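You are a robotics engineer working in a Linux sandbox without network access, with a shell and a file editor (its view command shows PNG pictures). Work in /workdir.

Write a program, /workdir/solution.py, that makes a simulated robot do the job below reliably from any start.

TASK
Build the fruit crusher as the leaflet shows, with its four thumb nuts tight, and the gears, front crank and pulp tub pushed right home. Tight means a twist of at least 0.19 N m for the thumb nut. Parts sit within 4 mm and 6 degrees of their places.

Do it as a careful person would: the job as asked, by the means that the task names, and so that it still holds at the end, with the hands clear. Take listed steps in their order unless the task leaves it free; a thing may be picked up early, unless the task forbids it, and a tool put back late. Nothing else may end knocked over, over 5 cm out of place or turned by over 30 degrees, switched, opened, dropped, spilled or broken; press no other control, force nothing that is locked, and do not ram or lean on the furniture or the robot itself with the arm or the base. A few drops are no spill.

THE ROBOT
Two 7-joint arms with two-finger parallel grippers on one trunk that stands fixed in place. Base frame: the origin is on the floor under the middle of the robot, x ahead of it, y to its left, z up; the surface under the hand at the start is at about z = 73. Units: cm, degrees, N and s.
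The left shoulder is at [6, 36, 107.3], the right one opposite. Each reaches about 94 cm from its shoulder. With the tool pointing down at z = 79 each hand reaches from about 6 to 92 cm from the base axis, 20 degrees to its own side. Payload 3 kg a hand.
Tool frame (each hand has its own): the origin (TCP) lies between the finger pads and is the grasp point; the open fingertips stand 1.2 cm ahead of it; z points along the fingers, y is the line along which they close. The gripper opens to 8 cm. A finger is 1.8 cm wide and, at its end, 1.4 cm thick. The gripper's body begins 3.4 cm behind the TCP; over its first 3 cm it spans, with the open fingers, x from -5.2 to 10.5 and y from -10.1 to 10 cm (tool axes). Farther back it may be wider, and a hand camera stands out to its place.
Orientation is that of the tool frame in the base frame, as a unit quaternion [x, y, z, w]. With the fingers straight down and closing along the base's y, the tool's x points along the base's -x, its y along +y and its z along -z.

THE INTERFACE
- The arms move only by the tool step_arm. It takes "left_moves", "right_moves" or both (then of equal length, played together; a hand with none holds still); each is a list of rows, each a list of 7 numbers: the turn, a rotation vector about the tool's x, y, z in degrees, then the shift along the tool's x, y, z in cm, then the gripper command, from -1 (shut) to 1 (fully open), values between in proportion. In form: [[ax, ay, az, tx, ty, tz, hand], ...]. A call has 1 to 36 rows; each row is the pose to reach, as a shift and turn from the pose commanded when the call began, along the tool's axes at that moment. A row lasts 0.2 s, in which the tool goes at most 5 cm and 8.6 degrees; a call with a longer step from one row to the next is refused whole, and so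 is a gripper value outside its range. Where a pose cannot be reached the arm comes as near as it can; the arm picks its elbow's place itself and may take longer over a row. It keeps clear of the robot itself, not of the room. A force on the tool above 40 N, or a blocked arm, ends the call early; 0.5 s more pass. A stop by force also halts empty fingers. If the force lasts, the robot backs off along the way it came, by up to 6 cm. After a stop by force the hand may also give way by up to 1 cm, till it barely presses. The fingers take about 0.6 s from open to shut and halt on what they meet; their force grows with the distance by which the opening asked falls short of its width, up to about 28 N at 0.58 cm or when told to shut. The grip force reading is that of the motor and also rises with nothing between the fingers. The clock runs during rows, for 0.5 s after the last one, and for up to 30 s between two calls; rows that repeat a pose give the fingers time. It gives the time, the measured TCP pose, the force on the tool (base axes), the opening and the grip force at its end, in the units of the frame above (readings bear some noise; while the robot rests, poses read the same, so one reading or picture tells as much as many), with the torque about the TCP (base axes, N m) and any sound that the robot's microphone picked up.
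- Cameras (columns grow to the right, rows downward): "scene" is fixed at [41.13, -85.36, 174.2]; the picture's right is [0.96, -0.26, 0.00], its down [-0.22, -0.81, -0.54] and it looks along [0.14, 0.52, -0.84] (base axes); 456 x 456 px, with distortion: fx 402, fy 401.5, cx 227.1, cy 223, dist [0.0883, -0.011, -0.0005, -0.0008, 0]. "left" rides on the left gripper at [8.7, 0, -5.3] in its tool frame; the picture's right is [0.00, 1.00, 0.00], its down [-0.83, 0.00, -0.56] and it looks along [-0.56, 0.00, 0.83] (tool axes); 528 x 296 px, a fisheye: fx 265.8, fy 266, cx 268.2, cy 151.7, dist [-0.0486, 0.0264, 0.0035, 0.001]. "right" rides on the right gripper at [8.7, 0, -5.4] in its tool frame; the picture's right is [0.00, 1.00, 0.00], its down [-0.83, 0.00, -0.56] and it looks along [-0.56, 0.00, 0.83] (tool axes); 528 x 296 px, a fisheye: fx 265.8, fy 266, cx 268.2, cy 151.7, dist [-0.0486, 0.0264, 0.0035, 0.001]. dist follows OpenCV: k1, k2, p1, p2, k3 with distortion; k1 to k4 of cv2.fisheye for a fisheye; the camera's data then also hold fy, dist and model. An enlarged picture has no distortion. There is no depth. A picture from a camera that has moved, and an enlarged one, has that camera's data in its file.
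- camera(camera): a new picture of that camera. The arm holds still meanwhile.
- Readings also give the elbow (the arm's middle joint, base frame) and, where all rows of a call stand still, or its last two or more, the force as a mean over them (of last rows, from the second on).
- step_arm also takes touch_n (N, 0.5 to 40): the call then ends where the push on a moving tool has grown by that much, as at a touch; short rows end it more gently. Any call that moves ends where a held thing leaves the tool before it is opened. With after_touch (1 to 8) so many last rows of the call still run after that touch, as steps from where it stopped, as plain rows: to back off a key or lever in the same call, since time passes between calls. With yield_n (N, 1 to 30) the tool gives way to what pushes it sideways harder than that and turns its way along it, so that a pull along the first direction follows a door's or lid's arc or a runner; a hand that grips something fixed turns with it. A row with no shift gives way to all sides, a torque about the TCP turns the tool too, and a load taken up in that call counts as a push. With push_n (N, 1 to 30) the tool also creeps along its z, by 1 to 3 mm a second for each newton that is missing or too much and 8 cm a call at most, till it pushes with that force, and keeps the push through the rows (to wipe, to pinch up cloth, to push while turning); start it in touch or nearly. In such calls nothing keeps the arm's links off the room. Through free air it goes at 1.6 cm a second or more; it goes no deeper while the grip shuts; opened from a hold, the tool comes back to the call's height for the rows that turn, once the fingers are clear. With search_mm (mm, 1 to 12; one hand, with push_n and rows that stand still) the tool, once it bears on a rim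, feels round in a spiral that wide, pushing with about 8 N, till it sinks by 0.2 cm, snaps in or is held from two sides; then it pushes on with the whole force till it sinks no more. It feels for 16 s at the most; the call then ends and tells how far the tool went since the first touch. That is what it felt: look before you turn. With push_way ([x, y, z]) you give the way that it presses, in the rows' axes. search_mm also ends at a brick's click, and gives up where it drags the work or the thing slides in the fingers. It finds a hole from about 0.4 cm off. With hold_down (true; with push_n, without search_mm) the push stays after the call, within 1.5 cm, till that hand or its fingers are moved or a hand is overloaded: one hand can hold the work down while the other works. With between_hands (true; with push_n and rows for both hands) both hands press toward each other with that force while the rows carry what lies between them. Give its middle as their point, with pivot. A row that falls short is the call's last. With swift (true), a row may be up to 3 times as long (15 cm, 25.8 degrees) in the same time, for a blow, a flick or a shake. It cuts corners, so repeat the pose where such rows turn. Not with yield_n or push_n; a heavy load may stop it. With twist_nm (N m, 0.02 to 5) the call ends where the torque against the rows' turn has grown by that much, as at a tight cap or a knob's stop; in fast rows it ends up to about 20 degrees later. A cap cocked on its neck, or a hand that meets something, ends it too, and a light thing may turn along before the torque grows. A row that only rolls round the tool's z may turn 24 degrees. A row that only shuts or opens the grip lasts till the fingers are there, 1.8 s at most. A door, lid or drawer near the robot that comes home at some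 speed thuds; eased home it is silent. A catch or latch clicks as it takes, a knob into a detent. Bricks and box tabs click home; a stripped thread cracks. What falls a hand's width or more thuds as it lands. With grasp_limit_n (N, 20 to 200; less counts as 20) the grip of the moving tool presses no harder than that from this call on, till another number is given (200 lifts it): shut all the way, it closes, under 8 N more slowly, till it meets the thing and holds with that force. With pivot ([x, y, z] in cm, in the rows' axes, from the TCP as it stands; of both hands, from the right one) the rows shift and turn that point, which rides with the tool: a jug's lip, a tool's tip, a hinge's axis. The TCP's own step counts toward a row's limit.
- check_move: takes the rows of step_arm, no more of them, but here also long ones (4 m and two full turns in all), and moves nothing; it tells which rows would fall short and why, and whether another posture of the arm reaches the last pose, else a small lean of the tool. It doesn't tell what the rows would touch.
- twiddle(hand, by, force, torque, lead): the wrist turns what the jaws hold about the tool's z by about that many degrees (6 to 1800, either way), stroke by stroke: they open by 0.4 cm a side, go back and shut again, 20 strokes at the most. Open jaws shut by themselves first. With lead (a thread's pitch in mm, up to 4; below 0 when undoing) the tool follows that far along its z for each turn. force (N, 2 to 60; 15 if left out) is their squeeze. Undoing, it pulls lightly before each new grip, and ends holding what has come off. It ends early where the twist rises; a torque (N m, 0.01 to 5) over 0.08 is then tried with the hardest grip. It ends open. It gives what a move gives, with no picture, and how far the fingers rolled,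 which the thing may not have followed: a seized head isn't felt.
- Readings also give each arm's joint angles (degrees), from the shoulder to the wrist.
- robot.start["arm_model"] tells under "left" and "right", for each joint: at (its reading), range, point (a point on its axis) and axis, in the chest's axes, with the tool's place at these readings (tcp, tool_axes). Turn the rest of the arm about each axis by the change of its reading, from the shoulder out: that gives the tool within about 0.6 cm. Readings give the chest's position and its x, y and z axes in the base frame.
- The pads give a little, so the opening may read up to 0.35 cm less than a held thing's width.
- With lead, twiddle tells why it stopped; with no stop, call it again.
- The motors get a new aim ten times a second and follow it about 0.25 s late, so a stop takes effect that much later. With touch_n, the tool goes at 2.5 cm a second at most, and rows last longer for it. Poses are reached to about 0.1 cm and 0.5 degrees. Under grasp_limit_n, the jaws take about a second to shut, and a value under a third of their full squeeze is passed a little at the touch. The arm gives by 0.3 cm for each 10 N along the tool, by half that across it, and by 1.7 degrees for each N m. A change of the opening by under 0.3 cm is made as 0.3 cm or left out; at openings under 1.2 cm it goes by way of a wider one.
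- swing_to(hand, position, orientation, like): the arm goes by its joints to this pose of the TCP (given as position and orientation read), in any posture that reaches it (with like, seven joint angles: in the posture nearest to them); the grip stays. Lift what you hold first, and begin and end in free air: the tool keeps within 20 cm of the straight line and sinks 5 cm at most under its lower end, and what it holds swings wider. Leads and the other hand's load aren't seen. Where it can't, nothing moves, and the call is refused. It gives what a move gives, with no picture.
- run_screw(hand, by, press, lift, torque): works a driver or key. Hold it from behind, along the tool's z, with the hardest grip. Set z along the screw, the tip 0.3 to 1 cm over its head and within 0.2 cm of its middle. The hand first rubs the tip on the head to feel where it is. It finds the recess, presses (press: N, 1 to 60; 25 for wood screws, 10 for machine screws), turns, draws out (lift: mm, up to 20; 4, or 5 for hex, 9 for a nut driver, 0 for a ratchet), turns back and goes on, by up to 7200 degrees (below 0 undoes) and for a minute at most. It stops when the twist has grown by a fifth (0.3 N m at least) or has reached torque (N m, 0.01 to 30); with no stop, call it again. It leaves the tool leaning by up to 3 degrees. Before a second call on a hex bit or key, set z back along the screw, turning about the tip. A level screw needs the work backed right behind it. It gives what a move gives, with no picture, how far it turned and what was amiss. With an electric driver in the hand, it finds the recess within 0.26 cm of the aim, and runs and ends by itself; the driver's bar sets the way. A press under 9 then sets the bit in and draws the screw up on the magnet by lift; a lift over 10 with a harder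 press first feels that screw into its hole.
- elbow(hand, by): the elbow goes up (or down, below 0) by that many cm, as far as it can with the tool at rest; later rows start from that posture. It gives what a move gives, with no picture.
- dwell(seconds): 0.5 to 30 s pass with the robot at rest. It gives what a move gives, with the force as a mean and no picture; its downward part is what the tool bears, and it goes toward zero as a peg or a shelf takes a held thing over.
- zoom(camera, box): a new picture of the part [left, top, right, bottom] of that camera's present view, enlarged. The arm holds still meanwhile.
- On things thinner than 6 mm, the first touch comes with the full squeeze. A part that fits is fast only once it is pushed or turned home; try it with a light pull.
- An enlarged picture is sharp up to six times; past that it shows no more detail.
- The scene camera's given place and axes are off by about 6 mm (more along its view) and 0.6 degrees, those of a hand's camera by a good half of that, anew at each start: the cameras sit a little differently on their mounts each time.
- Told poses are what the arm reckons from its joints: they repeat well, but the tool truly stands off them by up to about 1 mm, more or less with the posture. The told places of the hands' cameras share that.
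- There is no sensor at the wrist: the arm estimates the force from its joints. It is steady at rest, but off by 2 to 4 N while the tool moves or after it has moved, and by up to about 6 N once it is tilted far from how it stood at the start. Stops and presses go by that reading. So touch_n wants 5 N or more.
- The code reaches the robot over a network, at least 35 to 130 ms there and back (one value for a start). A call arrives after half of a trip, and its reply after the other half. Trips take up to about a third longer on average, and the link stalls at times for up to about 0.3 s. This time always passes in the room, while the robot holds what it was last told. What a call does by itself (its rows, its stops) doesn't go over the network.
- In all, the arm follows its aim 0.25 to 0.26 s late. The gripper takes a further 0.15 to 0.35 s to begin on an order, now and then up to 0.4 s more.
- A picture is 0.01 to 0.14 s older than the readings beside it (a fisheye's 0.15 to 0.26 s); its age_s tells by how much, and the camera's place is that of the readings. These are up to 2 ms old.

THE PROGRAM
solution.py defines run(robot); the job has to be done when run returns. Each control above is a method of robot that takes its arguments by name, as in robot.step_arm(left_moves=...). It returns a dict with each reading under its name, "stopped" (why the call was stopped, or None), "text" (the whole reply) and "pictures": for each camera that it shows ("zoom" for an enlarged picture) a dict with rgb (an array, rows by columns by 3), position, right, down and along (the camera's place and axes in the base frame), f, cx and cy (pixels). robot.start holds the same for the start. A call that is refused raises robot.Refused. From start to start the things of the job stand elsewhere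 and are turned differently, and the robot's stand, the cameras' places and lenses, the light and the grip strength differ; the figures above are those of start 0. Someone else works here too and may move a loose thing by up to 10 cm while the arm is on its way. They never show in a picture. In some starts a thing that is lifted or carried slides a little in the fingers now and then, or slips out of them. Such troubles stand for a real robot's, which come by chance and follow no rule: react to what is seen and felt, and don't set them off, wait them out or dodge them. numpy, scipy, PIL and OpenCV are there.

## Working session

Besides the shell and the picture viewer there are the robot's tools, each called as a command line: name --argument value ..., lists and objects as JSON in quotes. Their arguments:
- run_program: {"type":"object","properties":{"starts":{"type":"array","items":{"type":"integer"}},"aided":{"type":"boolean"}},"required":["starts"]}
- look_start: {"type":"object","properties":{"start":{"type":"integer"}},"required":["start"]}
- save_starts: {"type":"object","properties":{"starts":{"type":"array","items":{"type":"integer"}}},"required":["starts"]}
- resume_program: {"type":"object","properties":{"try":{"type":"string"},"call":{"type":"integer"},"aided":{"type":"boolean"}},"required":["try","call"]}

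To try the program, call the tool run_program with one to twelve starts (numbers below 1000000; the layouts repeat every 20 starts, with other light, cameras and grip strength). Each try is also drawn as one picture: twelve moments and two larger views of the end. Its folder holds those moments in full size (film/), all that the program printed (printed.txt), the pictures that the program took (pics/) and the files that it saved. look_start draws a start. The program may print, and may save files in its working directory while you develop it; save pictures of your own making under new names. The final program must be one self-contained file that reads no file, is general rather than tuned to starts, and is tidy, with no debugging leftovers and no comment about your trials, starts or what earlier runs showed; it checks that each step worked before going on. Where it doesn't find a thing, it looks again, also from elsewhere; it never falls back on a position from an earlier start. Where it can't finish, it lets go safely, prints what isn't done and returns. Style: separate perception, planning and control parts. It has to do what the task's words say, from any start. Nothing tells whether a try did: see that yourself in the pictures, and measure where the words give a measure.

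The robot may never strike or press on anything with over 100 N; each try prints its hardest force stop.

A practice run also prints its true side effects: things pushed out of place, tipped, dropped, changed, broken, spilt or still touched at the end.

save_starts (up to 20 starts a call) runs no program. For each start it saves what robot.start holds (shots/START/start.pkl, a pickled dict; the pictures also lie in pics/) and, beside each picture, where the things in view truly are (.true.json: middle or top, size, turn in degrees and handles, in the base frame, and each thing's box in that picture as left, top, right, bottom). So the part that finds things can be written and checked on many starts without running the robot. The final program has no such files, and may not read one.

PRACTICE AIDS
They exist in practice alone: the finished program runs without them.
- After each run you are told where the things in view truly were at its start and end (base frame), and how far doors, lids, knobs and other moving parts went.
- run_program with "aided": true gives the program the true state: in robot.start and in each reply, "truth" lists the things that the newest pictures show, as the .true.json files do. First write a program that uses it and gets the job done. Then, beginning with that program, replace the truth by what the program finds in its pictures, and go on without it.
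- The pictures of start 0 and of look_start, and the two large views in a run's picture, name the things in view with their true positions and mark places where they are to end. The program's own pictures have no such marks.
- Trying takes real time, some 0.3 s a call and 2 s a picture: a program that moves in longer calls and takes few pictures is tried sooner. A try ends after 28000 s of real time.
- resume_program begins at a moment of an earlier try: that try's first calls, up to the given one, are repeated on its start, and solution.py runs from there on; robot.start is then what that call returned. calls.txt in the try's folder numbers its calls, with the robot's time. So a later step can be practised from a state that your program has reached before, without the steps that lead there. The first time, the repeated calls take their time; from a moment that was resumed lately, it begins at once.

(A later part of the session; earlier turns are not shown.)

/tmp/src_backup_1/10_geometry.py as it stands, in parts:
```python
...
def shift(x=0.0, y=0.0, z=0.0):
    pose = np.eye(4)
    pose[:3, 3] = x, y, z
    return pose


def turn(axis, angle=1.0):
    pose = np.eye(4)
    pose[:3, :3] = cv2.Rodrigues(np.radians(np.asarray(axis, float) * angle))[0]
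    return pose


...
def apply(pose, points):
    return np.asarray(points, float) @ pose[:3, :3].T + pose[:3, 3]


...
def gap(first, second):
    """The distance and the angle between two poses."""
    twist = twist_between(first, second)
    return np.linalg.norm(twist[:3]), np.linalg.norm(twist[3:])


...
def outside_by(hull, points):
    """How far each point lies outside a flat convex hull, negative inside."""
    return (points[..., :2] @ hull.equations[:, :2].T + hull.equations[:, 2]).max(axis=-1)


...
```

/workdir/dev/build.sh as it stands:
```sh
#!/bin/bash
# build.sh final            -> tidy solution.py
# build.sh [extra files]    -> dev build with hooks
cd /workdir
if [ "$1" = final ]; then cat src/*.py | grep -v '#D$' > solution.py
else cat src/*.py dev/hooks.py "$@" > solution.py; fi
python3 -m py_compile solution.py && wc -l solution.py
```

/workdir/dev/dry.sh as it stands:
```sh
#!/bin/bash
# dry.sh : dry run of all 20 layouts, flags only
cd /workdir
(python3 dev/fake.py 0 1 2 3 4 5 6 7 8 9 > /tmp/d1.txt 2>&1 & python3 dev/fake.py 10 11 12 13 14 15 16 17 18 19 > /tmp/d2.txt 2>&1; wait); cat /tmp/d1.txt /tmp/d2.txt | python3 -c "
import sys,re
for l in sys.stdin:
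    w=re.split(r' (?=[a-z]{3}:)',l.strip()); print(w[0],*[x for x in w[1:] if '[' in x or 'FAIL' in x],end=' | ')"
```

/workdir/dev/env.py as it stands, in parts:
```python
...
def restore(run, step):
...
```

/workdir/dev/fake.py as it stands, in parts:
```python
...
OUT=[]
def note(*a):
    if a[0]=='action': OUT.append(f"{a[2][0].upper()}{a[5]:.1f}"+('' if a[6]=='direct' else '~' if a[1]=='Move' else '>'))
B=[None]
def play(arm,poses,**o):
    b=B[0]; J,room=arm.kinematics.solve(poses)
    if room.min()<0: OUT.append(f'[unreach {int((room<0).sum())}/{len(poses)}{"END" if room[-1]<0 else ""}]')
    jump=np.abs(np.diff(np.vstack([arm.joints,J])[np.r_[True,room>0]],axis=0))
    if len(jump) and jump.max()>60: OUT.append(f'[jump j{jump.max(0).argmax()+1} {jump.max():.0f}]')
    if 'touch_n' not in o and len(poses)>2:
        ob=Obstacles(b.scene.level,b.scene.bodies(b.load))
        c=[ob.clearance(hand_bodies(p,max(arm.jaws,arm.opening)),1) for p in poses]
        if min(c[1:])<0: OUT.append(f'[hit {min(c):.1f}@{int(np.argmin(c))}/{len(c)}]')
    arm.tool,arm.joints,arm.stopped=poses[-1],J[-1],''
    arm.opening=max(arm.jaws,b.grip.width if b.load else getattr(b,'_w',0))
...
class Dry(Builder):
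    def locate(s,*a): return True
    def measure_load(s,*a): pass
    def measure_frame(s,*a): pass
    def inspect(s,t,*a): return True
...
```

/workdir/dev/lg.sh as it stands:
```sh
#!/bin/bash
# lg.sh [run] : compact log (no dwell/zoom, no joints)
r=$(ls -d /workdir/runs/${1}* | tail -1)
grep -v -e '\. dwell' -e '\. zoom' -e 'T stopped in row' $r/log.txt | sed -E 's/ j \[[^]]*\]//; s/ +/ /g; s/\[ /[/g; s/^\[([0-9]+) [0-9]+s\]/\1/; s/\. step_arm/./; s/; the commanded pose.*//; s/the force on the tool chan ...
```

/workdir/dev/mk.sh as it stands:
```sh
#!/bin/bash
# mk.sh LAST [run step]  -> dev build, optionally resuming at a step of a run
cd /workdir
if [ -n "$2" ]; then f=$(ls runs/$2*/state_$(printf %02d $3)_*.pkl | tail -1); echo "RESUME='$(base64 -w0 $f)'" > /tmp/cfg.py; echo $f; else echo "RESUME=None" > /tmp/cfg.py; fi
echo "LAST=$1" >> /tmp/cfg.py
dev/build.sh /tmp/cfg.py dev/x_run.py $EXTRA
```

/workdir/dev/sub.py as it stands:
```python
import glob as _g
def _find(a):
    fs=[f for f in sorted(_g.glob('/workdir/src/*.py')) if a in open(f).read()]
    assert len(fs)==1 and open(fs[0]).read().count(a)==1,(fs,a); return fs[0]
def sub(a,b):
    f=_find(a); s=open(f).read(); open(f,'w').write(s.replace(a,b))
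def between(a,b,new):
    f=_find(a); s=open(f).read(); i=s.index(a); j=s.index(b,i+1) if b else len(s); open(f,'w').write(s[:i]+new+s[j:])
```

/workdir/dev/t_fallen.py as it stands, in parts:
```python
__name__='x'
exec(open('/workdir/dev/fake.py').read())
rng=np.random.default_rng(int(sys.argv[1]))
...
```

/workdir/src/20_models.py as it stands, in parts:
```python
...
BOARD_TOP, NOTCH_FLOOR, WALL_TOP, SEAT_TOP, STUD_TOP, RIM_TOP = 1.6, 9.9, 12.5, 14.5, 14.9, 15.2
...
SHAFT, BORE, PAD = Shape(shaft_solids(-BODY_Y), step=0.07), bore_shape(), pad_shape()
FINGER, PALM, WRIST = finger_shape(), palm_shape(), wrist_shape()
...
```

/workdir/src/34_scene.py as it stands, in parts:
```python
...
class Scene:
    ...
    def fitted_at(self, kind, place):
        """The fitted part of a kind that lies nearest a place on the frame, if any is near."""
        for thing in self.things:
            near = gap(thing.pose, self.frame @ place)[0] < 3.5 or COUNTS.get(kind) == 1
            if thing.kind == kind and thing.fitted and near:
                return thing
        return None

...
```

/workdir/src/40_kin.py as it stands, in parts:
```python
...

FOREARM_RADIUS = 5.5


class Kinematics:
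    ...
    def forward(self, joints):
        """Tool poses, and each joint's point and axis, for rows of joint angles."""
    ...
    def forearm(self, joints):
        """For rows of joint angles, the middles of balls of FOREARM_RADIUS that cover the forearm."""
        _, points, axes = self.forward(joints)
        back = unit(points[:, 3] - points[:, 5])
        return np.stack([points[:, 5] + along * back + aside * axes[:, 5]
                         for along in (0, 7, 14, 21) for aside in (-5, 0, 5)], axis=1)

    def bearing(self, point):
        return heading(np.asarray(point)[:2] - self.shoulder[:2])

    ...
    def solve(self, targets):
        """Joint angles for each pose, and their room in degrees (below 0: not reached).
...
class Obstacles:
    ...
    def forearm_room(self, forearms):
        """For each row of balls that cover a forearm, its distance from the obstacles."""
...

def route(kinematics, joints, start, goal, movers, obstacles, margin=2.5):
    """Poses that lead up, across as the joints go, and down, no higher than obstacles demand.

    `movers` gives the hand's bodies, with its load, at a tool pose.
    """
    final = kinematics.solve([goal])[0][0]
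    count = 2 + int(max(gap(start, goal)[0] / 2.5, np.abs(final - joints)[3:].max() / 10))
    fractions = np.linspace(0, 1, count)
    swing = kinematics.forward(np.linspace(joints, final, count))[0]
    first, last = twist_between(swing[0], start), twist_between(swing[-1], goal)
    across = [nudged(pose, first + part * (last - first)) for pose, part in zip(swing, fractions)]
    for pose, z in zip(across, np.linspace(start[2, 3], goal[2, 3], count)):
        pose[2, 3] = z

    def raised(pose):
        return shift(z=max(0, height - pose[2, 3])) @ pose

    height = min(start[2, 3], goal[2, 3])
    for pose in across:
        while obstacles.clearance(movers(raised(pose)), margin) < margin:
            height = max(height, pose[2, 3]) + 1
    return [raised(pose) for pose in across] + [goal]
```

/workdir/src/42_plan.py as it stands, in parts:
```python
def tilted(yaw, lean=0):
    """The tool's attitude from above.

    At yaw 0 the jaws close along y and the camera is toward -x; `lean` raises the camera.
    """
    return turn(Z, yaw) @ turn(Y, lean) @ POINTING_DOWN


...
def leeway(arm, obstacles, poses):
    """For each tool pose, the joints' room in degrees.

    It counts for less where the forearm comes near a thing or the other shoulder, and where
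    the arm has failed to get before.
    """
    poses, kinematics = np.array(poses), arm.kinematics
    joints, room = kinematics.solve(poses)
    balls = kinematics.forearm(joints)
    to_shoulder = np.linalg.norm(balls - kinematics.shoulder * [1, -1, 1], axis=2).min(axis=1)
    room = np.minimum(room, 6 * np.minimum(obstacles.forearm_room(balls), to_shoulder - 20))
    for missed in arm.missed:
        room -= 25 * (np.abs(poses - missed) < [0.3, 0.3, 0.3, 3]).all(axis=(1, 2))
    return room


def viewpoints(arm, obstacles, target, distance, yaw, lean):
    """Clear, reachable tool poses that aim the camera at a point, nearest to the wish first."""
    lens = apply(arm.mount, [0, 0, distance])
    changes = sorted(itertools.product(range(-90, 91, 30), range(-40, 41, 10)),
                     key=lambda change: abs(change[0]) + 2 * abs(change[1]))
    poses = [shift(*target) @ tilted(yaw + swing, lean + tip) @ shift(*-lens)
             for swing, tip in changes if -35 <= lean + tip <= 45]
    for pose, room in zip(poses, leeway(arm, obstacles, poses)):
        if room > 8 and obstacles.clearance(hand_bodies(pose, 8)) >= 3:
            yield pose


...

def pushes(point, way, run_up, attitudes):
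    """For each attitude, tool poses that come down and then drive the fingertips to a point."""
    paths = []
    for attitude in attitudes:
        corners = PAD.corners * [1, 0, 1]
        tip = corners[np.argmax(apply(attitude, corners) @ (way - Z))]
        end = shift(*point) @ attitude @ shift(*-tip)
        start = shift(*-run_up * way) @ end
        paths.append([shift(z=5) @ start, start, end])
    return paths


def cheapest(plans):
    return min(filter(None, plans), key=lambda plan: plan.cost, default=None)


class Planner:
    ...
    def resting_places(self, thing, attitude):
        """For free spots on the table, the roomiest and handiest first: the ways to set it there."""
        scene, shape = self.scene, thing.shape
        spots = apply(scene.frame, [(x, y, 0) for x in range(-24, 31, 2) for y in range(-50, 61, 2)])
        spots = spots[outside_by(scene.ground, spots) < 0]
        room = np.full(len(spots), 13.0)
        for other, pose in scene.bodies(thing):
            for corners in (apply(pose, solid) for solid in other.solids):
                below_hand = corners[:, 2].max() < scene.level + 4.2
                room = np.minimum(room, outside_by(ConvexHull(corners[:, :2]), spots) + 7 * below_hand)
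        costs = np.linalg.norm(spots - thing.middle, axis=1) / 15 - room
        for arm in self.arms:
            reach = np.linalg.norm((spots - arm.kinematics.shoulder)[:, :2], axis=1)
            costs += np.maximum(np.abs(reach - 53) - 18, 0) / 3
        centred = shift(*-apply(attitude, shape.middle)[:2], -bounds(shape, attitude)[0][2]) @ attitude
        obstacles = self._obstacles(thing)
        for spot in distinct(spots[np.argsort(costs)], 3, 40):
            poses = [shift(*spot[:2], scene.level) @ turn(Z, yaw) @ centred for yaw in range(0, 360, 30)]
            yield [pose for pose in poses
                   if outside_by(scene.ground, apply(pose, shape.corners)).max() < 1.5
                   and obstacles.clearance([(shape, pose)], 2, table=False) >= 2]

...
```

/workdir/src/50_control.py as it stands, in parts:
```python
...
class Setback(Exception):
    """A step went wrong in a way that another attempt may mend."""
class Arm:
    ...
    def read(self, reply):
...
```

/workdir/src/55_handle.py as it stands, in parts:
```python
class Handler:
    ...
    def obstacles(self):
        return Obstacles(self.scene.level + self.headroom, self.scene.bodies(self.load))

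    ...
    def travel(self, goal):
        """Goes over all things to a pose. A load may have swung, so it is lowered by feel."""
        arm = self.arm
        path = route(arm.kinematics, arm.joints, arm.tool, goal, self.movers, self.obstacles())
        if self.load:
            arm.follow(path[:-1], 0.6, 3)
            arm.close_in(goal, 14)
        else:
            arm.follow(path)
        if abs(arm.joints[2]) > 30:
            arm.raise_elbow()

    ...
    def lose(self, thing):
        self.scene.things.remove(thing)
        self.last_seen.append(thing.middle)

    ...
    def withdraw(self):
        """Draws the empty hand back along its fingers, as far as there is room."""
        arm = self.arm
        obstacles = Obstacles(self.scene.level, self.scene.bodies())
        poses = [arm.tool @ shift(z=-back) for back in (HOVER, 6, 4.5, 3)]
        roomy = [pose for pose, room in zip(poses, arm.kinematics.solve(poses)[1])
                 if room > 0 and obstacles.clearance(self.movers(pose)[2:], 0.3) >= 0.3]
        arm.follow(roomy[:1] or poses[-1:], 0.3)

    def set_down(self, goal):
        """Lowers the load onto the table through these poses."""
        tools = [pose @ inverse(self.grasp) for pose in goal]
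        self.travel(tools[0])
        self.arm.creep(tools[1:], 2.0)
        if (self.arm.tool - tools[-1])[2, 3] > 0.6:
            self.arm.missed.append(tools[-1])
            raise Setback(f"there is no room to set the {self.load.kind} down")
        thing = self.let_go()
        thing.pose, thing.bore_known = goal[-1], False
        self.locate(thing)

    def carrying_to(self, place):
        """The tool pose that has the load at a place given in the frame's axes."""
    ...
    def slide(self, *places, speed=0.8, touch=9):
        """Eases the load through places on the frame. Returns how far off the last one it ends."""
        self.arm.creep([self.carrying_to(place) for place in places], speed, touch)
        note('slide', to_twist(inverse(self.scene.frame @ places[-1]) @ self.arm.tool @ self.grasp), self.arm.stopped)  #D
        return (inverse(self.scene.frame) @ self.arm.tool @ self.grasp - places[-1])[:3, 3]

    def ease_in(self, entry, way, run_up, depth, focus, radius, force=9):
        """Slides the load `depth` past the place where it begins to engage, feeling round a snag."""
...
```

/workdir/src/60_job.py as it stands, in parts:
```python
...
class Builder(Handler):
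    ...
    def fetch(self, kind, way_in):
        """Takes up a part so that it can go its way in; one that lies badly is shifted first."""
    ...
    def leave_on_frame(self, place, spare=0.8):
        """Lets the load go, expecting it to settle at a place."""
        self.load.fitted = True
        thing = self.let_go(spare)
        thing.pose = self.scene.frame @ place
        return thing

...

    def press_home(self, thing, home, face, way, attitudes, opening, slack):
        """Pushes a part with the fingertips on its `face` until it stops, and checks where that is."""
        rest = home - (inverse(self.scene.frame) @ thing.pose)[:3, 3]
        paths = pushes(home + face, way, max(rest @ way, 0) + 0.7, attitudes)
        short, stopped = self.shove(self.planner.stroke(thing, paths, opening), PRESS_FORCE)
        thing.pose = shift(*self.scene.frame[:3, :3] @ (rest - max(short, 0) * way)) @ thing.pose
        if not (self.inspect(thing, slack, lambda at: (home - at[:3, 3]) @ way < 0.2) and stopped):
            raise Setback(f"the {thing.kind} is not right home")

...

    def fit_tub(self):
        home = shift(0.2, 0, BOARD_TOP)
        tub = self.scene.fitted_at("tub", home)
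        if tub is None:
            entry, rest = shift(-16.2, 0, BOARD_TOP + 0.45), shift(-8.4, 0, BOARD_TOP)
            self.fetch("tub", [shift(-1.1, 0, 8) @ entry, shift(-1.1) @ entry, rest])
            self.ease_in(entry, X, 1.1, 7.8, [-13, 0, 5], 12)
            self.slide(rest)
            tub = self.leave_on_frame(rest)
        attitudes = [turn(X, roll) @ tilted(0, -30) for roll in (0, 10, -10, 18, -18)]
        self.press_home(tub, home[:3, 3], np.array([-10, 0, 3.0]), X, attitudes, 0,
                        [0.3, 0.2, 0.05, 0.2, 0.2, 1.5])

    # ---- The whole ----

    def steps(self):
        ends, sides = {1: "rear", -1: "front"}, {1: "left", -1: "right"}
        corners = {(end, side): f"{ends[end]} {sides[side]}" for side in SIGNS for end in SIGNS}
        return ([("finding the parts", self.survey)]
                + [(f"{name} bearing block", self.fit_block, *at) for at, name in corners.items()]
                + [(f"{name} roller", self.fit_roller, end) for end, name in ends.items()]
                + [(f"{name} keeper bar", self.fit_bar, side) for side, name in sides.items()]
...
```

```bash
cd /workdir && cat > /tmp/e.py <<'E'
exec(open('/workdir/dev/sub.py').read())
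sub("FOREARM_RADIUS = 5.5\n","FOREARM_RADIUS, SHOULDER_BERTH = 5.5, 13\n")
sub('''    def bearing(self, point):
''','''    def shoulder_room(self, joints):
        """For rows of joint angles, the room left to the other arm, from its shoulder up."""
        def distance(points):
            offsets = np.minimum(points - self.shoulder * [1, -1, 1], [np.inf, np.inf, 0])
            return np.linalg.norm(offsets, axis=2).min(axis=1)

        corners = np.vstack([PALM.corners, WRIST.corners])
        hand = distance(np.array([apply(pose, corners) for pose in self.forward(joints)[0]]))
        return np.minimum(hand, distance(self.forearm(joints)) - FOREARM_RADIUS) - SHOULDER_BERTH

    def bearing(self, point):
''')
sub('''def route(kinematics, joints, start, goal, movers, obstacles, margin=2.5):
    """Poses that lead up, across as the joints go, and down, no higher than obstacles demand.
''','''def crossing(kinematics, joints, start, goal, movers, obstacles, margin=2.5):
    """Poses that lead up and, as the joints go, across to a goal, no higher than obstacles demand.
''')
sub('''    return [raised(pose) for pose in across] + [goal]
''','''    return [raised(pose) for pose in across]


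def route(arm, goal, movers, obstacles):
    """Poses that lead to a goal, with a detour where the arm would graze the other one."""
    def room(poses):
        return kinematics.shoulder_room(kinematics.solve(poses)[0])

    kinematics, ends = arm.kinematics, [arm.tool, goal]
    direct = crossing(kinematics, arm.joints, *ends, movers, obstacles) + [goal]
    least = min(0, *room(ends) - 0.3)
    if room(direct).min() > least:
        return direct
    for ahead, aside in ((5, 0), (0, 7), (7, 7), (12, 0), (0, 15), (12, 15)):
        away = shift(ahead, aside * np.sign(kinematics.shoulder[1]))
        stops = [away @ end for end, space in zip(ends, room(ends)) if space < 20] + [goal]
        joints, spare = kinematics.solve(stops)
        path = [pose for leg in zip([arm.joints, *joints], [arm.tool, *stops], stops)
                for pose in crossing(kinematics, *leg, movers, obstacles)] + [goal]
        if spare.min() > 0 and room(path).min() > least:
            note('detour', ahead, aside)  #D
            return path
    note('detour', 'none', room(direct).min())  #D
    return direct
''')
sub("route(arm.kinematics, arm.joints, arm.tool, goal, self.movers, self.obstacles())","route(arm, goal, self.movers, self.obstacles())")
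sub('''    balls = kinematics.forearm(joints)
    to_shoulder = np.linalg.norm(balls - kinematics.shoulder * [1, -1, 1], axis=2).min(axis=1)
    room = np.minimum(room, 6 * np.minimum(obstacles.forearm_room(balls), to_shoulder - 20))
''','''    space = np.minimum(obstacles.forearm_room(kinematics.forearm(joints)), kinematics.shoulder_room(joints))
    room = np.minimum(room, 6 * space)
''')
sub("where the forearm comes near a thing or the other shoulder, and where\n    the arm has failed","where the arm comes near a thing or the other arm, and where\n    it has failed")
between("def pushes(","def cheapest",'''def pushes(point, way, run_up, attitudes, rearing=0):
    """For each attitude, tool poses that come down and then drive the fingertips to a point.

    The hand gets its lean on the way, by `rearing` degrees a cm.
    """
    def touching(spot, attitude):
        corners = PAD.corners * [1, 0, 1]
        return shift(*spot) @ attitude @ shift(*-corners[np.argmax(apply(attitude, corners) @ (way - Z))])

    starts = [touching(point - run_up * way, attitude @ turn(Y, rearing * run_up)) for attitude in attitudes]
    return [[shift(z=5) @ start, start, touching(point, attitude)] for start, attitude in zip(starts, attitudes)]


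''')
sub("def press_home(self, thing, home, face, way, attitudes, opening, slack):","def press_home(self, thing, home, face, way, attitudes, opening, slack, rearing=0):")
sub("max(rest @ way, 0) + 0.7, attitudes)","max(rest @ way, 0) + 0.7, attitudes, rearing)")
between("    def fit_tub(self):","    # ---- The whole",'''    def fit_tub(self):
        """The tub goes in nose down, which keeps the wrist off the robot's own shoulders."""
        home, rest = shift(0.2, 0, BOARD_TOP), shift(-8.4, 0, BOARD_TOP)
        tub = self.scene.fitted_at("tub", home)
        if tub is None:
            entry = shift(-10.8, 0, BOARD_TOP + 0.45) @ turn(Y, 12) @ shift(-6.4)
            self.fetch("tub", [shift(-1.1, 0, 2) @ entry, shift(4.5) @ entry, rest])
            self.ease_in(entry, X, 1.1, 4.5, [-13, 0, 5], 12)
            if self.slide(shift(z=0.45) @ rest, rest, speed=1.2)[0] < -0.5:
                raise Setback("the tub won't go in")
            tub = self.leave_on_frame(rest)
        attitudes = [turn(X, roll) @ tilted(0, -30) for roll in (0, 10, -10, 18, -18)]
        self.press_home(tub, home[:3, 3], np.array([-10, 0, 3.0]), X, attitudes, 0,
                        [0.3, 0.2, 0.05, 0.2, 0.2, 1.5], 2.2)

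''')
sub('''        thing.pose, thing.bore_known = goal[-1], False
        self.locate(thing)
''','''        thing.pose, thing.bore_known = goal[-1], False
        turned_over = goal[-1][2, :3] @ self.origin[2, :3] < 0.9
        (self.lose if turned_over else self.locate)(thing)
''')
sub('''"""Lowers the load onto the table through these poses."""''','''"""Lowers the load onto the table through these poses. If turned over, it is sought anew."""''')
sub('''        spots = spots[outside_by(scene.ground, spots) < 0]
''','''        spots = spots[outside_by(scene.ground, spots) < -2]
''')
sub('''        costs = np.linalg.norm(spots - thing.middle, axis=1) / 15 - room
''','''        near_edge = np.maximum(outside_by(scene.ground, spots) + 7, 0)
        costs = np.linalg.norm(spots - thing.middle, axis=1) / 15 + near_edge - room
''')
sub('''zip(poses, arm.kinematics.solve(poses)[1])
''','''zip(poses, leeway(arm, obstacles, poses))
''')
E
python3 /tmp/e.py && python3 - <<'E'
s=open('/workdir/dev/fake.py').read()
s=s.replace("def note(*a):\n","def note(*a):\n    if a[0]=='detour': OUT.append(f'[det {a[1]} {a[2]:.0f}]')\n")
s=s.replace("    jump=np.abs","    sr=arm.kinematics.shoulder_room(J).min()\n    if sr<-0.5: OUT.append(f'[shoulder {sr:.1f}]')\n    jump=np.abs")
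s=s.replace("    def locate(s,*a): return True\n","    def locate(s,*a): return True\n    def lose(s,*a): pass\n")
open('/workdir/dev/fake.py','w').write(s)
E
dev/dry.sh; echo; grep -h -o 'tub:.*' /tmp/d1.txt /tmp/d2.txt | tr '\n' ' '
```

```text
0 23s | 1 14s | 2 27s | 3 20s | 4 23s | 5 24s | 6 21s | 7 26s dow:[hit -0.1@0/8] | 8 15s | 9 20s | 10 37s blo:L-0.1,[unreach 8/20],[jump j1 69] | 11 30s | 12 27s nut:R-2.6,[det 5 0] gea:R4.3~,[unreach 1/11],[jump j3 67],[unreach 3/7],[jump j3 68],[unreach 1/19],R2.2,sR1.3 dow:[hit -0.1@0/8] | 13 18s bar:R10.0,[jump j5 77],[jump j5 66] | 14 26s | 15 24s bar:R0.7>,R4.4~,[unreach 4/15],[jump j5 82],[jump j5 68],R-0.9 | 16 20s | 17 27s | 18 27s bar:L0.9>,sL0.9,L5.9,[det 5 0] tub:L1.9,[det none -3],[shoulder -2.9],[shoulder -2.9],sL1.6 | 19 13s | 
tub:L0.4,sL1.0 tub:L-0.3,sL1.3 tub:L-1.1,sL1.4 tub:L-1.1,sL1.4 tub:L-0.3,sL1.3 tub:L1.5~,L-0.4,sL1.4 tub:L-0.2,sL0.9 tub:L-1.0,sL1.4 tub:L-1.1,sL1.4 tub:L-1.8,sL1.4 tub:L-1.9,sL1.4 tub:L-0.5,sR1.4 tub:L1.4~,L-1.7,sL1.5 tub:L0.8,sL0.8 tub:L-1.1,sL1.4 tub:L1.5~,L0.3,sL1.0 tub:L-2.0,sR1.4 tub:L-0.1,sL0.5 tub:L1.9,[det none -3],[shoulder -2.9],[shoulder -2.9],sL1.6 tub:L3.4,sL0.6 
```

```bash
cd /workdir && cat > /tmp/p.py <<'E'
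__name__='x'
exec(open('/workdir/dev/fake.py').read())
b=restore('037_start198',18); b.__class__=Dry; B[0]=b; b.extra=[]
_c=crossing
def crossing(k,j,s,g,m,o):
    r=_c(k,j,s,g,m,o); J,sp=k.solve(r); rm=k.shoulder_room(J)
    print('  leg',s[:3,3].round(1),g[:3,3].round(1),g[:3,2].round(2),g[0,0].round(1),'top',max(p[2,3] for p in r).round(1),'room',rm.min().round(1),'spare',k.solve([g])[1].round(0))
    return r
b.fit_tub(); print(OUT)
E
python3 /tmp/p.py
```

```text
  leg [ 44.8 -18.1 102.3] [ 20.  -76.  111.6] [ 0. -0. -1.] -0.5 top 111.6 room 41.9 spare [40.]
  leg [ 20.   75.9 111.7] [42.4 -5.1 84.4] [ 0. -0. -1.] -1.0 top 111.7 room 25.0 spare [38.]
  leg [42.4 -5.1 81.9] [ 19.2 -25.   83.5] [-0.21 -0.   -0.98] -1.0 top 104.9 room -2.9 spare [40.]
  leg [42.4 -5.1 81.9] [ 24.2 -25.   83.5] [-0.21 -0.   -0.98] -1.0 top 104.9 room -0.2 spare [40.]
  leg [ 24.2 -25.   83.5] [ 19.2 -25.   83.5] [-0.21 -0.   -0.98] -1.0 top 105.5 room -2.9 spare [40.]
  leg [42.4 -5.1 81.9] [ 19.2 -18.   83.5] [-0.21 -0.   -0.98] -1.0 top 104.9 room 1.5 spare [40.]
  leg [ 19.2 -18.   83.5] [ 19.2 -25.   83.5] [-0.21 -0.   -0.98] -1.0 top 99.5 room -2.8 spare [40.]
  leg [42.4 -5.1 81.9] [ 26.2 -18.   83.5] [-0.21 -0.   -0.98] -1.0 top 104.9 room 6.5 spare [40.]
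  leg [ 26.2 -18.   83.5] [ 19.2 -25.   83.5] [-0.21 -0.   -0.98] -1.0 top 105.5 room -2.9 spare [40.]
  leg [42.4 -5.1 81.9] [ 31.2 -25.   83.5] [-0.21 -0.   -0.98] -1.0 top 104.9 room 5.2 spare [40.]
  leg [ 31.2 -25.   83.5] [ 19.2 -25.   83.5] [-0.21 -0.   -0.98] -1.0 top 105.5 room -2.9 spare [40.]
  leg [42.4 -5.1 81.9] [ 19.2 -10.   83.5] [-0.21 -0.   -0.98] -1.0 top 94.9 room 7.8 spare [40.]
  leg [ 19.2 -10.   83.5] [ 19.2 -25.   83.5] [-0.21 -0.   -0.98] -1.0 top 99.5 room -2.8 spare [40.]
  leg [42.4 -5.1 81.9] [ 31.2 -10.   83.5] [-0.21 -0.   -0.98] -1.0 top 94.9 room 16.2 spare [40.]
  leg [ 31.2 -10.   83.5] [ 19.2 -25.   83.5] [-0.21 -0.   -0.98] -1.0 top 105.5 room -2.9 spare [40.]
  leg [ 27.9 -25.   86. ] [ 25.  -24.9  83.5] [ 0.17 -0.17 -0.97] -1.0 top 88.0 room 1.1 spare [15.]
['L1.9', '[det none -3]', '[shoulder -2.9]', '[shoulder -2.9]', 'sL1.6']
```

```bash
cd /workdir && cat > /tmp/e.py <<'E'
exec(open('/workdir/dev/sub.py').read())
sub('''        path = [pose for leg in zip([arm.joints, *joints], [arm.tool, *stops], stops)
                for pose in crossing(kinematics, *leg, movers, obstacles)] + [goal]
        if spare.min() > 0 and room(path).min() > least:
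            note('detour', ahead, aside)  #D
            return path
''','''        path = []
        for posture, start, end in zip([arm.joints, *joints], [arm.tool, *stops], stops):
            margin = np.clip(max(gap(start, end)) / 12, 0.6, 2.5)
            path += crossing(kinematics, posture, start, end, movers, obstacles, margin)
        if spare.min() > 0 and room(path).min() > least:
            note('detour', ahead, aside)  #D
            return path + [goal]
''')
E
python3 /tmp/e.py; sed -i 's/def crossing(k,j,s,g,m,o):/def crossing(k,j,s,g,m,o,*a):/; s/r=_c(k,j,s,g,m,o)/r=_c(k,j,s,g,m,o,*a)/' /tmp/p.py; python3 /tmp/p.py | tail -5; dev/mk.sh 18 037_start198 18
```

```text
  leg [ 24.2 -25.   83.5] [ 19.2 -25.   83.5] [-0.21 -0.   -0.98] -1.0 top 103.5 room -2.9 spare [40.]
  leg [42.4 -5.1 81.9] [ 19.2 -18.   83.5] [-0.21 -0.   -0.98] -1.0 top 104.9 room 1.5 spare [40.]
  leg [ 19.2 -18.   83.5] [ 19.2 -25.   83.5] [-0.21 -0.   -0.98] -1.0 top 87.5 room 0.3 spare [40.]
  leg [ 27.9 -25.   86. ] [ 25.  -24.9  83.5] [ 0.17 -0.17 -0.97] -1.0 top 88.0 room 1.1 spare [15.]
['L1.9', '[det 0 7]', 'sL1.6']
runs/037_start198/state_18_665.pkl
2482 solution.py
```

resume_program --try "037_start198" --call 665

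```text
start 198: the program ran to its end; ended at 2015 s after 39 calls; force stops 0; side effects: none; picture: runs/040_start198/film.png
truly, at the start (base frame, cm): bearing block middle [28.3, 25.8, 74.3], turned 114.0 degrees; bearing block middle [23.3, 20.0, 74.3], turned -57.0 degrees; bearing block middle [41.3, 20.3, 74.3], turned -174.0 degrees; bearing block middle [60.1, -13.1, 74.3], turned -67.0 degrees; fluted roller middle [45.0, -51.4, 76.6], turned -18.0 degrees; gear middle [25.7, -59.2, 77.1], turned 1.0 degrees; keeper bar middle [24.3, -22.6, 73.5], turned 5.0 degrees; fluted roller middle [52.9, -54.0, 76.6], turned 162.0 degrees; gear middle [25.8, -64.6, 77.1], turned 1.0 degrees; keeper bar middle [29.8, -26.3, 73.5], turned -1.0 degrees; crank middle [31.4, -46.4, 74.1], turned -13.0 degrees; hopper middle [54.5, 18.8, 76.9], turned -13.0 degrees; pulp tub middle [48.9, -3.0, 75.5], turned -72.0 degrees; thumb nut middle [34.4, 13.0, 74.6], turned -64.0 degrees; thumb nut middle [25.8, 9.5, 74.6], turned -88.0 degrees; thumb nut middle [32.7, -9.2, 74.6], turned -85.0 degrees
truly, at the end (base frame, cm): fluted roller middle [47.5, -26.6, 84.5], turned 0.0 degrees; gear middle [42.4, -32.6, 84.5], turned 180.0 degrees; keeper bar middle [45.0, -19.4, 86.0], turned 90.0 degrees; fluted roller middle [42.4, -26.6, 84.5], turned 180.0 degrees; gear middle [47.5, -32.6, 84.5], turned 0.0 degrees; keeper bar middle [45.0, -30.6, 86.0], turned -90.0 degrees; crank middle [42.4, -37.2, 81.0], turned 169.0 degrees; hopper middle [45.0, -25.1, 91.4], turned -90.0 degrees; pulp tub middle [43.4, -25.0, 77.1], turned -90.0 degrees; thumb nut middle [36.5, -19.4, 88.1], turned -108.0 degrees; thumb nut middle [36.5, -30.6, 88.1],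 turned -163.0 degrees; thumb nut middle [53.5, -30.6, 88.1], turned 143.0 degrees; gear rest middle [25.7, -61.9, 74.3], turned -89.0 degrees
BUILT
```

```bash
cd /workdir; dev/lg.sh 040_start198 220
```

```text
665 ===== 18 pulp tub
665 action Move left tub [48.95 -3. 75.42] 1.879 direct
666 . r 18 [-0.28 0.72 60.34 25.09 -57.81 -8.97 -0.72] p [19.84 -75.92 111.64] F [-2. -1.7 -0.6] w 1.08 g 0.1 
667 . elbow r 0 {'by': 30} p [19.88 -75.93 111.67] F [-1.6 -1.2 -0.4] w 1.08 g 0.2 
667 T right hand out of reach, approached as far as the arm can: row 1
668 . l 15 [-1.71 -3.01 23.55 11.9 -49.85 14.73 -0.1 ] p [57.18 40.64 96.87] F [-2.1 1.9 -0.8] w 3.55 g 0.0 
669 . l 14 [3.23 2.5 18.64 39.57 -28.51 9.28 -0.1 ] p [42.34 -5.08 84.45] F [-0.1 0.8 -2.3] w 3.55 g 0.1 
671 locate tub [-0.08 -0.01 0.03 0.18 -0.08 -0.01] 0.795
672 . l 5 [-0.3 -0.53 0.02 0.05 0.01 3.61 -0.1 ] p [42.34 -5.13 80.94] F [-2.7 0.6 -1. ] w 3.55 g 0.0 
673 . l 11 [-0.07 0.21 0.02 0.07 0.04 4.08 -0.1 ] {'touch_n': 10} p [42.25 -5.1 76.87] F [-3.1 1.3 -1.1] w 3.55 g 0.1 
674 . l 1 [0. 0. 0. 0. 0. 0. -1.] p [42.26 -5.1 76.87] F [-2.6 1.2 -0.4] w 2.4 g 31.1 
675 . l 7 [0. 0. 0. -0.03 -0.01 -5. -1. ] p [42.26 -5.06 81.79] F [-1.8 -0.1 -3. ] w 2.4 g 31.1 
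677 load tub [-0.07 -0.02 0.02 -0.2 -0.5 -0.13] 0.754
677 detour 0 7
678 . l 16 [-2.32 6.27 9.26 13.34 -4.03 -23.01 -1. ] p [30.8 -12.98 104.82] F [-0.8 0.4 -2.2] w 2.4 g 31.6 
679 . l 15 [0.77 5.95 8.88 11.39 -10.74 18.35 -1. ] p [19.03 -25.02 87.51] F [-1.2 1.4 -3.8] w 2.4 g 30.8 
680 . l 11 [-0.1 0.1 -0.1 -0.94 0.03 3.9 -1. ] {'touch_n': 14} p [19.11 -25.04 83.48] F [-0.7 1.3 -2.8] w 2.4 g 31.2 
681 . elbow l 0 {'by': 30} p [19.14 -25.04 83.51] F [-0.7 1.3 -2.8] w 2.4 g 31.1 
681 T left hand out of reach, approached as far as the arm can: row 1
683 load tub [-0.05 -0.01 0.02 -0.1 -0.86 -0.09] 0.735
683 frame [0. -0. 0. 0. 0. 0.] 0.0
683 line up [-0.01 0.01 -1.51 0.22 0.45 0.09]
684 . l 4 [-0.19 0.45 -0.14 -0.31 0.02 1.48 -1. ] {'touch_n': 10} p [19.07 -25.04 81.98] F [-1.6 0.4 -2.2] w 2.4 g 30.7 
686 load tub [-0.03 -0.02 0.02 -0.25 -0.94 -0.09] 0.692
686 frame [0. -0. 0. 0. 0. 0.] 0.0
686 line up [0.07 0.03 -0.01 -0.04 -0.17 0.13]
687 . l 4 [0.07 -0.17 -0.12 -0.85 0.03 -0.18 -1. ] {'touch_n': 9} p [20.03 -25.02 81.91] F [-2.1 1.9 -2.7] w 2.4 g 30.9 
687 slide [0.11 -0.02 -0.03 0.06 -0.19 -0.12] 
688 . l 8 [0.07 0.19 -0.12 -0.73 0.01 -0.24 -1. ] {'touch_n': 9} p [20.76 -24.97 82. ] F [-1.3 0.7 -3.2] w 2.4 g 30.9 
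688 slide [-0.03 0.09 0.03 0.02 -0.19 0.34] 
689 . l 17 [0.02 0.19 0.34 -3.89 -0.06 -0.87 -1. ] {'touch_n': 9} p [24.74 -24.97 81.96] F [0.3 -0.4 -3.4] w 2.4 g 30.8 
689 slide [-0. 0.01 -0.03 0.08 0.04 -0.23] 
690 . l 20 [0.04 -12.04 -0.19 -3.86 -0.01 2.69 -1. ] {'touch_n': 9} p [27.9 -25.07 78.62] F [-3.1 1. 0.2] w 2.4 g 30.9 
690 slide [0.04 -0.05 0.23 0.15 -0.59 0.02] 
691 . l 1 [0. 0. 0. 0. 0. 0. -0.2] p [27.94 -25.01 78.48] F [-3.3 0.6 -2.4] w 3.19 g 0.1 
692 . l 8 [0. 0. 0. -0. 0. -7.5 -0.2] p [28.09 -25.02 85.94] F [-0.6 1.2 -0.4] w 3.19 g 0.1 
693 . l 6 [9.78 -10.66 -0.68 3.03 0.17 2.54 -1. ] p [24.93 -24.93 83.52] F [-0.8 -0.4 -0.7] w 0.0 g 23.8 
694 . l 13 [-0.13 -0.12 -0.09 0.74 0.95 4.92 -1. ] {'touch_n': 10} p [25.1 -24.78 78.41] F [-0.7 0.5 -1.7] w 0.0 g 24.2 
695 . l 30 [-0.03 -20.58 -0.09 -8.64 -0.08 1.55 -1. ] {'touch_n': 8} p [33.79 -24.91 78.43] F [-3.9 -1. 0.2] w 0.0 g 24.1 
696 . l 25 [-0.08 0.13 0.1 -1.82 0.05 1.22 -1. ] {'touch_n': 30} p [34.59 -25.06 78.23] F [-28.7 5. 0.4] w 0.0 g 24.0 
697 . l 1 [0.53 0.17 0.7 1.25 -0.16 -0.62 -1. ] p [34.55 -25.06 78.19] F [-4.6 1.3 1.1] w 0.0 g 24.1 
697 shoved -0.372 [-4.6 1.3 1.1] True
698 . l 2 [0. 0. 0. 0.69 -0.01 -0.41 -1. ] p [33.86 -25.01 78.18] F [-1.2 1.8 0.4] w 0.0 g 24.0 
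699 . l 8 [0. 0. 0. 0. 0. -7.5 -1. ] p [30.09 -23.87 84.63] F [-3.1 0.2 -0.7] w 0.0 g 24.4 
701 frame [0. 0.01 0.06 -0.03 -0.09 -0.07] 0.7
701 inspect tub [0.27 -0.04 1.65 -0. -0.06 -0.06] 0.705
702 . l 19 [-24.95 13.16 -25.54 -39.81 44.97 -4.57 -1. ] p [62.81 24.13 100.39] F [0.1 -1. -1.4] w 0.0 g 23.7 
703 . l 19 [0.02 15.29 -27.98 6.4 67.3 -8.88 -1. ] p [20.04 75.98 111.77] F [-0.2 -0.3 -3.3] w 0.0 g 23.9 
704 . elbow l 0 {'by': 30} p [20.12 76. 111.77] F [-0.6 0.1 -1.9] w 0.0 g 24.3 
704 T left hand out of reach, approached as far as the arm can: row 1
```

```bash
cd /workdir; for r in 190 195; do n=$(dev/lg.sh 037_start$r | grep SETBACK | head -1 | cut -d' ' -f1); dev/lg.sh 037_start$r 200 | awk -v n=$n '$1>=n-14 && $1<=n+12'; echo; done
```

```text
257 load bar [-0.03 -0.02 -0.04 -1.22 0.09 -0.56] 0.941
257 frame [0.04 0.03 0.02 0.09 0.13 -0.06] 0.805
257 line up [0.04 0.03 -1.59 -0.21 0.71 -0.2 ]
258 . l 4 [-0.26 -0.71 0.16 -0.39 0.01 1.55 -1. ] {'touch_n': 10} p [55. 0.62 90.28] F [-1.7 -0.8 -1.9] w 1.66 g 33.2 
260 load bar [-0.03 -0.02 -0.03 -0.91 0.17 -0.41] 0.972
260 frame [0.01 0.01 -0.02 0.08 0.03 -0. ] 0.749
260 line up [-0.02 -0.02 -0.01 -0.1 0.12 -0.14]
261 . l 3 [-0.13 -0.11 0.12 -0.15 0.03 0.49 -1. ] {'touch_n': 9} p [55.02 0.61 89.79] F [0.8 -0.7 -2.2] w 1.66 g 32.5 
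261 slide [0.03 0.01 0. 0.16 0.23 -0.31] 
262 . l 9 [-0.07 0.22 -0.34 -0.25 0.02 0.82 -1. ] {'touch_n': 9} p [55.03 0.58 88.93] F [-0.2 1.2 -1. ] w 1.66 g 32.9 
262 slide [0.04 -0.02 -0.01 0.16 0.23 -0.31] 
263 . l 6 [-0.07 0.22 -0.34 -0.37 0. 1.26 -1. ] {'touch_n': 9} p [54.95 0.63 87.61] F [1.2 -0.1 -1.3] w 1.66 g 33.3 
263 slide [-0.03 0.03 -0. 0.21 -0.25 0.16] 
264 . l 1 [0. 0. 0. 0. 0. 0. -0.38] p [54.95 0.63 87.62] F [-0.6 -0.2 0.3] w 2.47 g 0.1 
265 . l 8 [0. 0. 0. 0. 0. -7.5 -0.38] p [52.95 0.49 94.86] F [0.1 1.1 -1.1] w 2.47 g 0.1 
267 frame [0.01 0.03 -0.02 -0. 0.05 0.01] 0.733
267 inspect bar [-0.06 5.54 12.94 -0.84 -0.46 -0.15] 0.938
267 ===== 8 right keeper bar
267 action Stroke left bar [40.62 -7.75 73.55] 3.181 DETOUR
268 . l 16 [1.07 2.63 -108.37 -6.76 3.75 -0.03 1. ] p [46.45 -3.23 93.05] F [0. 2. -0.7] w 8.01 g 0.0 
269 . l 16 [-3.5 -2.91 -85.1 0.88 -8.44 11.59 1. ] p [41.57 -4.4 79.56] F [0. 0.6 0.3] w 8.01 g 0.0 
270 . l 13 [0.13 0.36 -0.14 1.71 -0.03 4.68 1. ] {'touch_n': 10} p [41.67 -4.41 75.51] F [-1.6 0.1 2.1] w 7.98 g 0.0 stopped in row 13 (left hand): TOUCH
270 SETBACK right keeper bar something is in the hand's way
272 . l 8 [0. 0. 0. -1.36 -0.01 -3.76 1. ] {'touch_n': 25} p [41.6 -4.44 79.48] F [-0.7 -1. -0.8] w 8.01 g 0.1 
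272 action Stroke right bar [40.62 -7.75 73.55] 0.383 DETOUR
273 . l 16 [-14.19 9.97 -21.68 -30.03 37.51 -3.5 1. ] p [58.66 38.66 92.86] F [-0.1 1.1 -0.3] w 8.01 g 0.1 
274 . l 16 [5.5 12.65 -21.93 4.41 55.36 -12.55 1. ] p [19.89 75.82 111.74] F [-1.7 -1.1 -1.2] w 8.01 g 0.0 
275 . elbow l 0 {'by': 30} p [19.95 75.81 111.75] F [-0.5 -0.2 0.2] w 8.01 g 0.1 
275 T left hand out of reach, approached as far as the arm can: row 1
276 . r 16 [23.26 6.33 -93.74 17.51 52.25 17.98 -0.28] p [56.52 -34.63 93.65] F [-1.3 -0.5 0. ] w 2.89 g 0.1 
277 . r 15 [20.01 3.75 -64.83 -9.37 44.68 1.81 -0.28] p [37.42 4.93 81.34] F [1.2 -0.3 -0.7] w 2.89 g 0.1 
278 . elbow r 0 {'by': 30} p [37.41 4.92 81.31] F [0.4 -0.2 -0.3] w 2.89 g 0.0 
278 T right hand out of reach, approached as far as the arm can: row 1
279 . r 19 [0.16 -0.11 0.16 -0.09 -0. 7.55 -0.28] {'touch_n': 10} p [38.27 1.34 74.68] F [0.4 -0.8 -0.9] w 2.89 g 0.1 
280 . r 1 [0. 0. 0. 0. 0. 0. -1.] p [38.24 1.36 74.68] F [0.2 -0.3 -0.9] w 1.66 g 32.7 
281 . r 8 [0.23 -0.03 0.18 -2.47 -0.05 -1.61 -1. ] {'touch_n': 14} p [37.63 4.21 74.88] F [1.1 -1.5 -0.5] w 1.66 g 33.0 
282 . r 1 [0. 0. 0. 0. 0. 0. -0.28] p [37.63 4.21 74.88] F [1.1 -1.5 -0.5] w 2.86 g 0.1 

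288 locate bar [0.07 -0.05 -0.07 0.38 0.24 -0.05] 0.958
288 action Move right bar [38.14 -18.09 73.4 ] 3.251 direct
289 . r 13 [4.84 9.35 69.44 24.11 -3.88 -21.35 -0.38] p [42.17 -54. 95.93] F [0.3 0.1 0.3] w 2.45 g 0.1 
290 . r 13 [4.6 -4.24 80.23 28.51 -11.3 -16.79 -0.38] p [19.85 -75.98 111.5 ] F [-0.2 0.6 0.2] w 2.45 g 0.1 
291 . elbow r 0 {'by': 30} p [19.93 -75.98 111.48] F [1.3 0.4 0.9] w 2.45 g 0.0 
291 T right hand out of reach, approached as far as the arm can: row 1
292 . r 13 [0.92 -0.23 -80.46 10.26 37.27 15.98 -0.28] p [47.14 -48.41 95.71] F [0.3 -0.3 0.6] w 2.85 g 0.0 
293 . r 13 [-0.96 -0.53 -69.33 -2.27 31.62 13.5 -0.28] p [38.23 -18.15 81.82] F [1.1 0.6 0.8] w 2.85 g 0.1 
295 locate bar [0.02 -0.06 -0.03 0.24 -0.12 0.02] 0.978
296 . r 4 [0.03 -0.46 -0.38 0.06 0.04 3.47 -0.28] p [38.18 -18.21 78.38] F [-0.1 1.4 1.8] w 2.85 g 0.1 
297 . r 11 [0.36 0.03 0.18 -0. -0.02 4.02 -0.28] {'touch_n': 10} p [38.23 -18.2 74.36] F [-0.5 0.4 1.9] w 2.85 g 0.2 
298 . r 1 [0. 0. 0. 0. 0. 0. -1.] p [38.23 -18.2 74.35] F [-0.4 0.4 1.8] w 0.0 g 29.7 
299 . r 1 [0. 0. 0. 0. 0. 0. -0.38] p [38.23 -18.2 74.35] F [-0.3 0.4 1.6] w 2.51 g 0.0 
300 . r 8 [0. 0. 0. -0. 0. -7.5 -0.38] p [38.12 -18.27 81.79] F [0.7 -0.8 0.4] w 2.51 g 0.1 
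302 locate bar [0.84 -0.25 0. -0.03 0.2 1.58] 0.116
302 SETBACK right keeper bar the jaws missed the bar
304 . r 8 [0. 0. 0. -0.06 0.01 -4. -0.38] {'touch_n': 25} p [38.16 -18.26 85.79] F [1.2 1.1 0.3] w 2.51 g 0.0 
305 . r 11 [-15.64 27.63 60.67 -0.72 -1.95 -25.16 1. ] p [40.15 -17.87 110.98] F [-0.5 1.1 0.8] w 8.0 g 0.2 
307 likenesses bar [([41.6, -23.7, 73.4], 0.88), ([41.5, -23.3, 75.0], 0.74), ([41.4, -23.9, 75.0], 0.6), ([19.5, -24.8, 73.5], 0.31)]
308 . r 7 [-4.73 3.87 7.43 -11. -6.54 13.97 1. ] p [45.44 -22.43 93.39] F [-1.1 0.5 1.9] w 8.0 g 0.1 
311 . r 11 [19.87 -26.17 -56.82 5.55 -5.31 4.43 1. ] p [40.56 -29.77 92.85] F [1. 0.6 0.1] w 8.0 g 0.0 
314 . r 18 [-10.32 0.06 119.32 -9.12 5.56 -0.79 1. ] p [36.82 -19.78 92.86] F [-0.5 0.4 1. ] w 8.0 g 0.0 
```

```bash
cd /workdir && for f in runs/02[6-9]*/log.txt runs/03[0367]*/log.txt; do grep -B4 'slipped out' $f | grep -E 'left the tool' | grep step_arm | sed -E 's/ F \[.*//; s/ +/ /g' | while read l; do n=$(echo $l | sed -E 's/^\[([0-9]+).*/\1/'); echo "$(echo $f | cut -d/ -f2) $(grep -m1 "^\[$n .*SETBACK" $f | sed -E 's/.*SETBACK//; s/the part.*//') $l" | cut -c1-170; done; done; cat runs/03[0367]*/log.txt | grep SETBACK | sed -E 's/.*SETBACK //; s/(rear|front|left|right) //g' | sort | uniq -c | sort -rn | head -40
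```

```text
027_start122  front left bearing block  [113 220s] . step_arm r 13 [ 1.98 1.52 35.28 10.99 -6.94 -13.19 -1. ] p [37.81 20.48 93.36]
027_start132  rear right thumb nut  [383 930s] . step_arm r 7 [ 0. 0. 0. -0.01 -0.02 -5. -1. ] p [26.66 11.92 79.64]
027_start132  rear gear  [463 1274s] . step_arm r 7 [-0. -0. 0. 1.32 -0. -4.82 -1. ] p [ 32.18 -47.57 83.83]
030_start141  front gear  [439 1375s] . step_arm r 20 [ 0.64 7.11 -14.79 -3.21 36.02 -3.66 -1. ] p [ 47.2 -58.69 92.89]
030_start146  rear right bearing block  [135 291s] . step_arm r 7 [ 0. 0. 0. -0.02 0.03 -5. -1. ] p [54.27 6.55 80.09]
030_start146  crank  [525 1536s] . step_arm r 13 [ 7.23 0.64 8.48 -1.39 -16.02 -7. -1. ] p [ 62.35 -27.66 86.66]
033_start162  front right bearing block  [185 441s] . step_arm l 7 [ 0. 0. 0. -0.03 -0.04 -5. -1. ] p [33.01 13.93 79.55]
033_start162  right keeper bar  [331 806s] . step_arm l 7 [ 0. 0. -0. 0.59 0.01 -4.96 -1. ] p [ 28.51 -19.76 79.12]
033_start177  front right bearing block  [199 482s] . step_arm r 20 [ -0.28 0.22 59.4 -15.08 -8.88 -9.97 -1. ] p [ 61.3 -27.23 93.15]
036_start179  hopper  [554 2010s] . step_arm l 13 [ 2.29 -1.72 -3.38 4.77 13.23 -14.47 -1. ] p [82.94 18.93 98.48]
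036_start179  hopper  [579 2073s] . step_arm l 17 [ 0.03 0.12 0.21 0. -0.06 6.79 -1. ] {'touch_n': 14} p [55.68 5.05 83.5 ]
036_start180  crank  [554 2130s] . step_arm r 7 [ 0. 0. 0. -0. -0.02 -5. -1. ] p [ 41.89 -40.29 79.57]
036_start184  front right bearing block  [174 428s] . step_arm r 7 [ 0. -0. 0. -0.01 -0. -5. -1. ] p [50.53 18.98 79.22]
036_start184  front gear  [527 2022s] . step_arm r 7 [-0. -0. 0. 0.02 -0.02 -5. -1. ] p [ 47.05 -57.74 83.72]
037_start186  rear left bearing block  [90 302s] . step_arm l 14 [ -0.05 0.01 -5.47 -6.45 -29.7 0.07 -1. ] p [67.7 11.86 93.09]
037_start186  rear left thumb nut  [332 931s] . step_arm r 7 [ 0. 0. 0. -0. 0.01 -5. -1. ] p [46.77 23.38 80.78]
037_start188  rear left bearing block  [90 266s] . step_arm l 21 [ -0.04 0.06 31.15 11.67 -35.68 -13.62 -1. ] p [50.58 34.91 93.88]
037_start188  front right bearing block  [197 552s] . step_arm l 14 [ 17.12 -0.84 42.35 4.04 -21.78 -9.04 -1. ] p [36.95 19.2 85.91]
037_start188  hopper  [642 2537s] . step_arm l 13 [ 0.84 0.3 -24.63 -6.46 10.32 -14.74 -1. ] p [ 74.34 20.81 100.23]
      7 bearing block the part slipped out of the fingers
      6 pulp tub the arm fell short 
      6 keeper bar the bar droops in the fingers
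      5 thumb nut the nut is not tight on its bar
      5 pulp tub no tub can be brought to its place
      5 crank no crank can be brought to its place
      5 bearing block the block is not where it was
      4 keeper bar no bar can be brought to its place
      3 thumb nut the nut sits askew in the fingers
      3 hopper the part slipped out of the fingers
      2 thumb nut the nut is not where it was
      2 keeper bar the jaws missed the bar
      2 gear the part slipped out of the fingers
      2 crank the part slipped out of the fingers
      2 bearing block the jaws missed the block
      1 thumb nut the part slipped out of the fingers
      1 thumb nut the arm fell short 
      1 thumb nut no nut can be found
      1 thumb nut no nut can be brought to its place
      1 pulp tub the tub is not where it was
      1 pulp tub the tub is not on the frame
      1 pulp tub the tub is not home
      1 keeper bar the part slipped out of the fingers
      1 keeper bar the bar doesn't sit right
      1 keeper bar the arm fell short stopped in row 9 (hand): the force on the tool passed its limit at 84 N (the readings are from after the stop); the commanded pose is now the measured one
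      1 keeper bar something is in the hand's way
      1 gear the gear won't go in
      1 finding the parts the frame is nowhere to be seen
      1 crank the jaws missed the crank
      1 crank the crank is not where it was
      1 crank something is in the hand's way
      1 bearing block the arm fell short 
```

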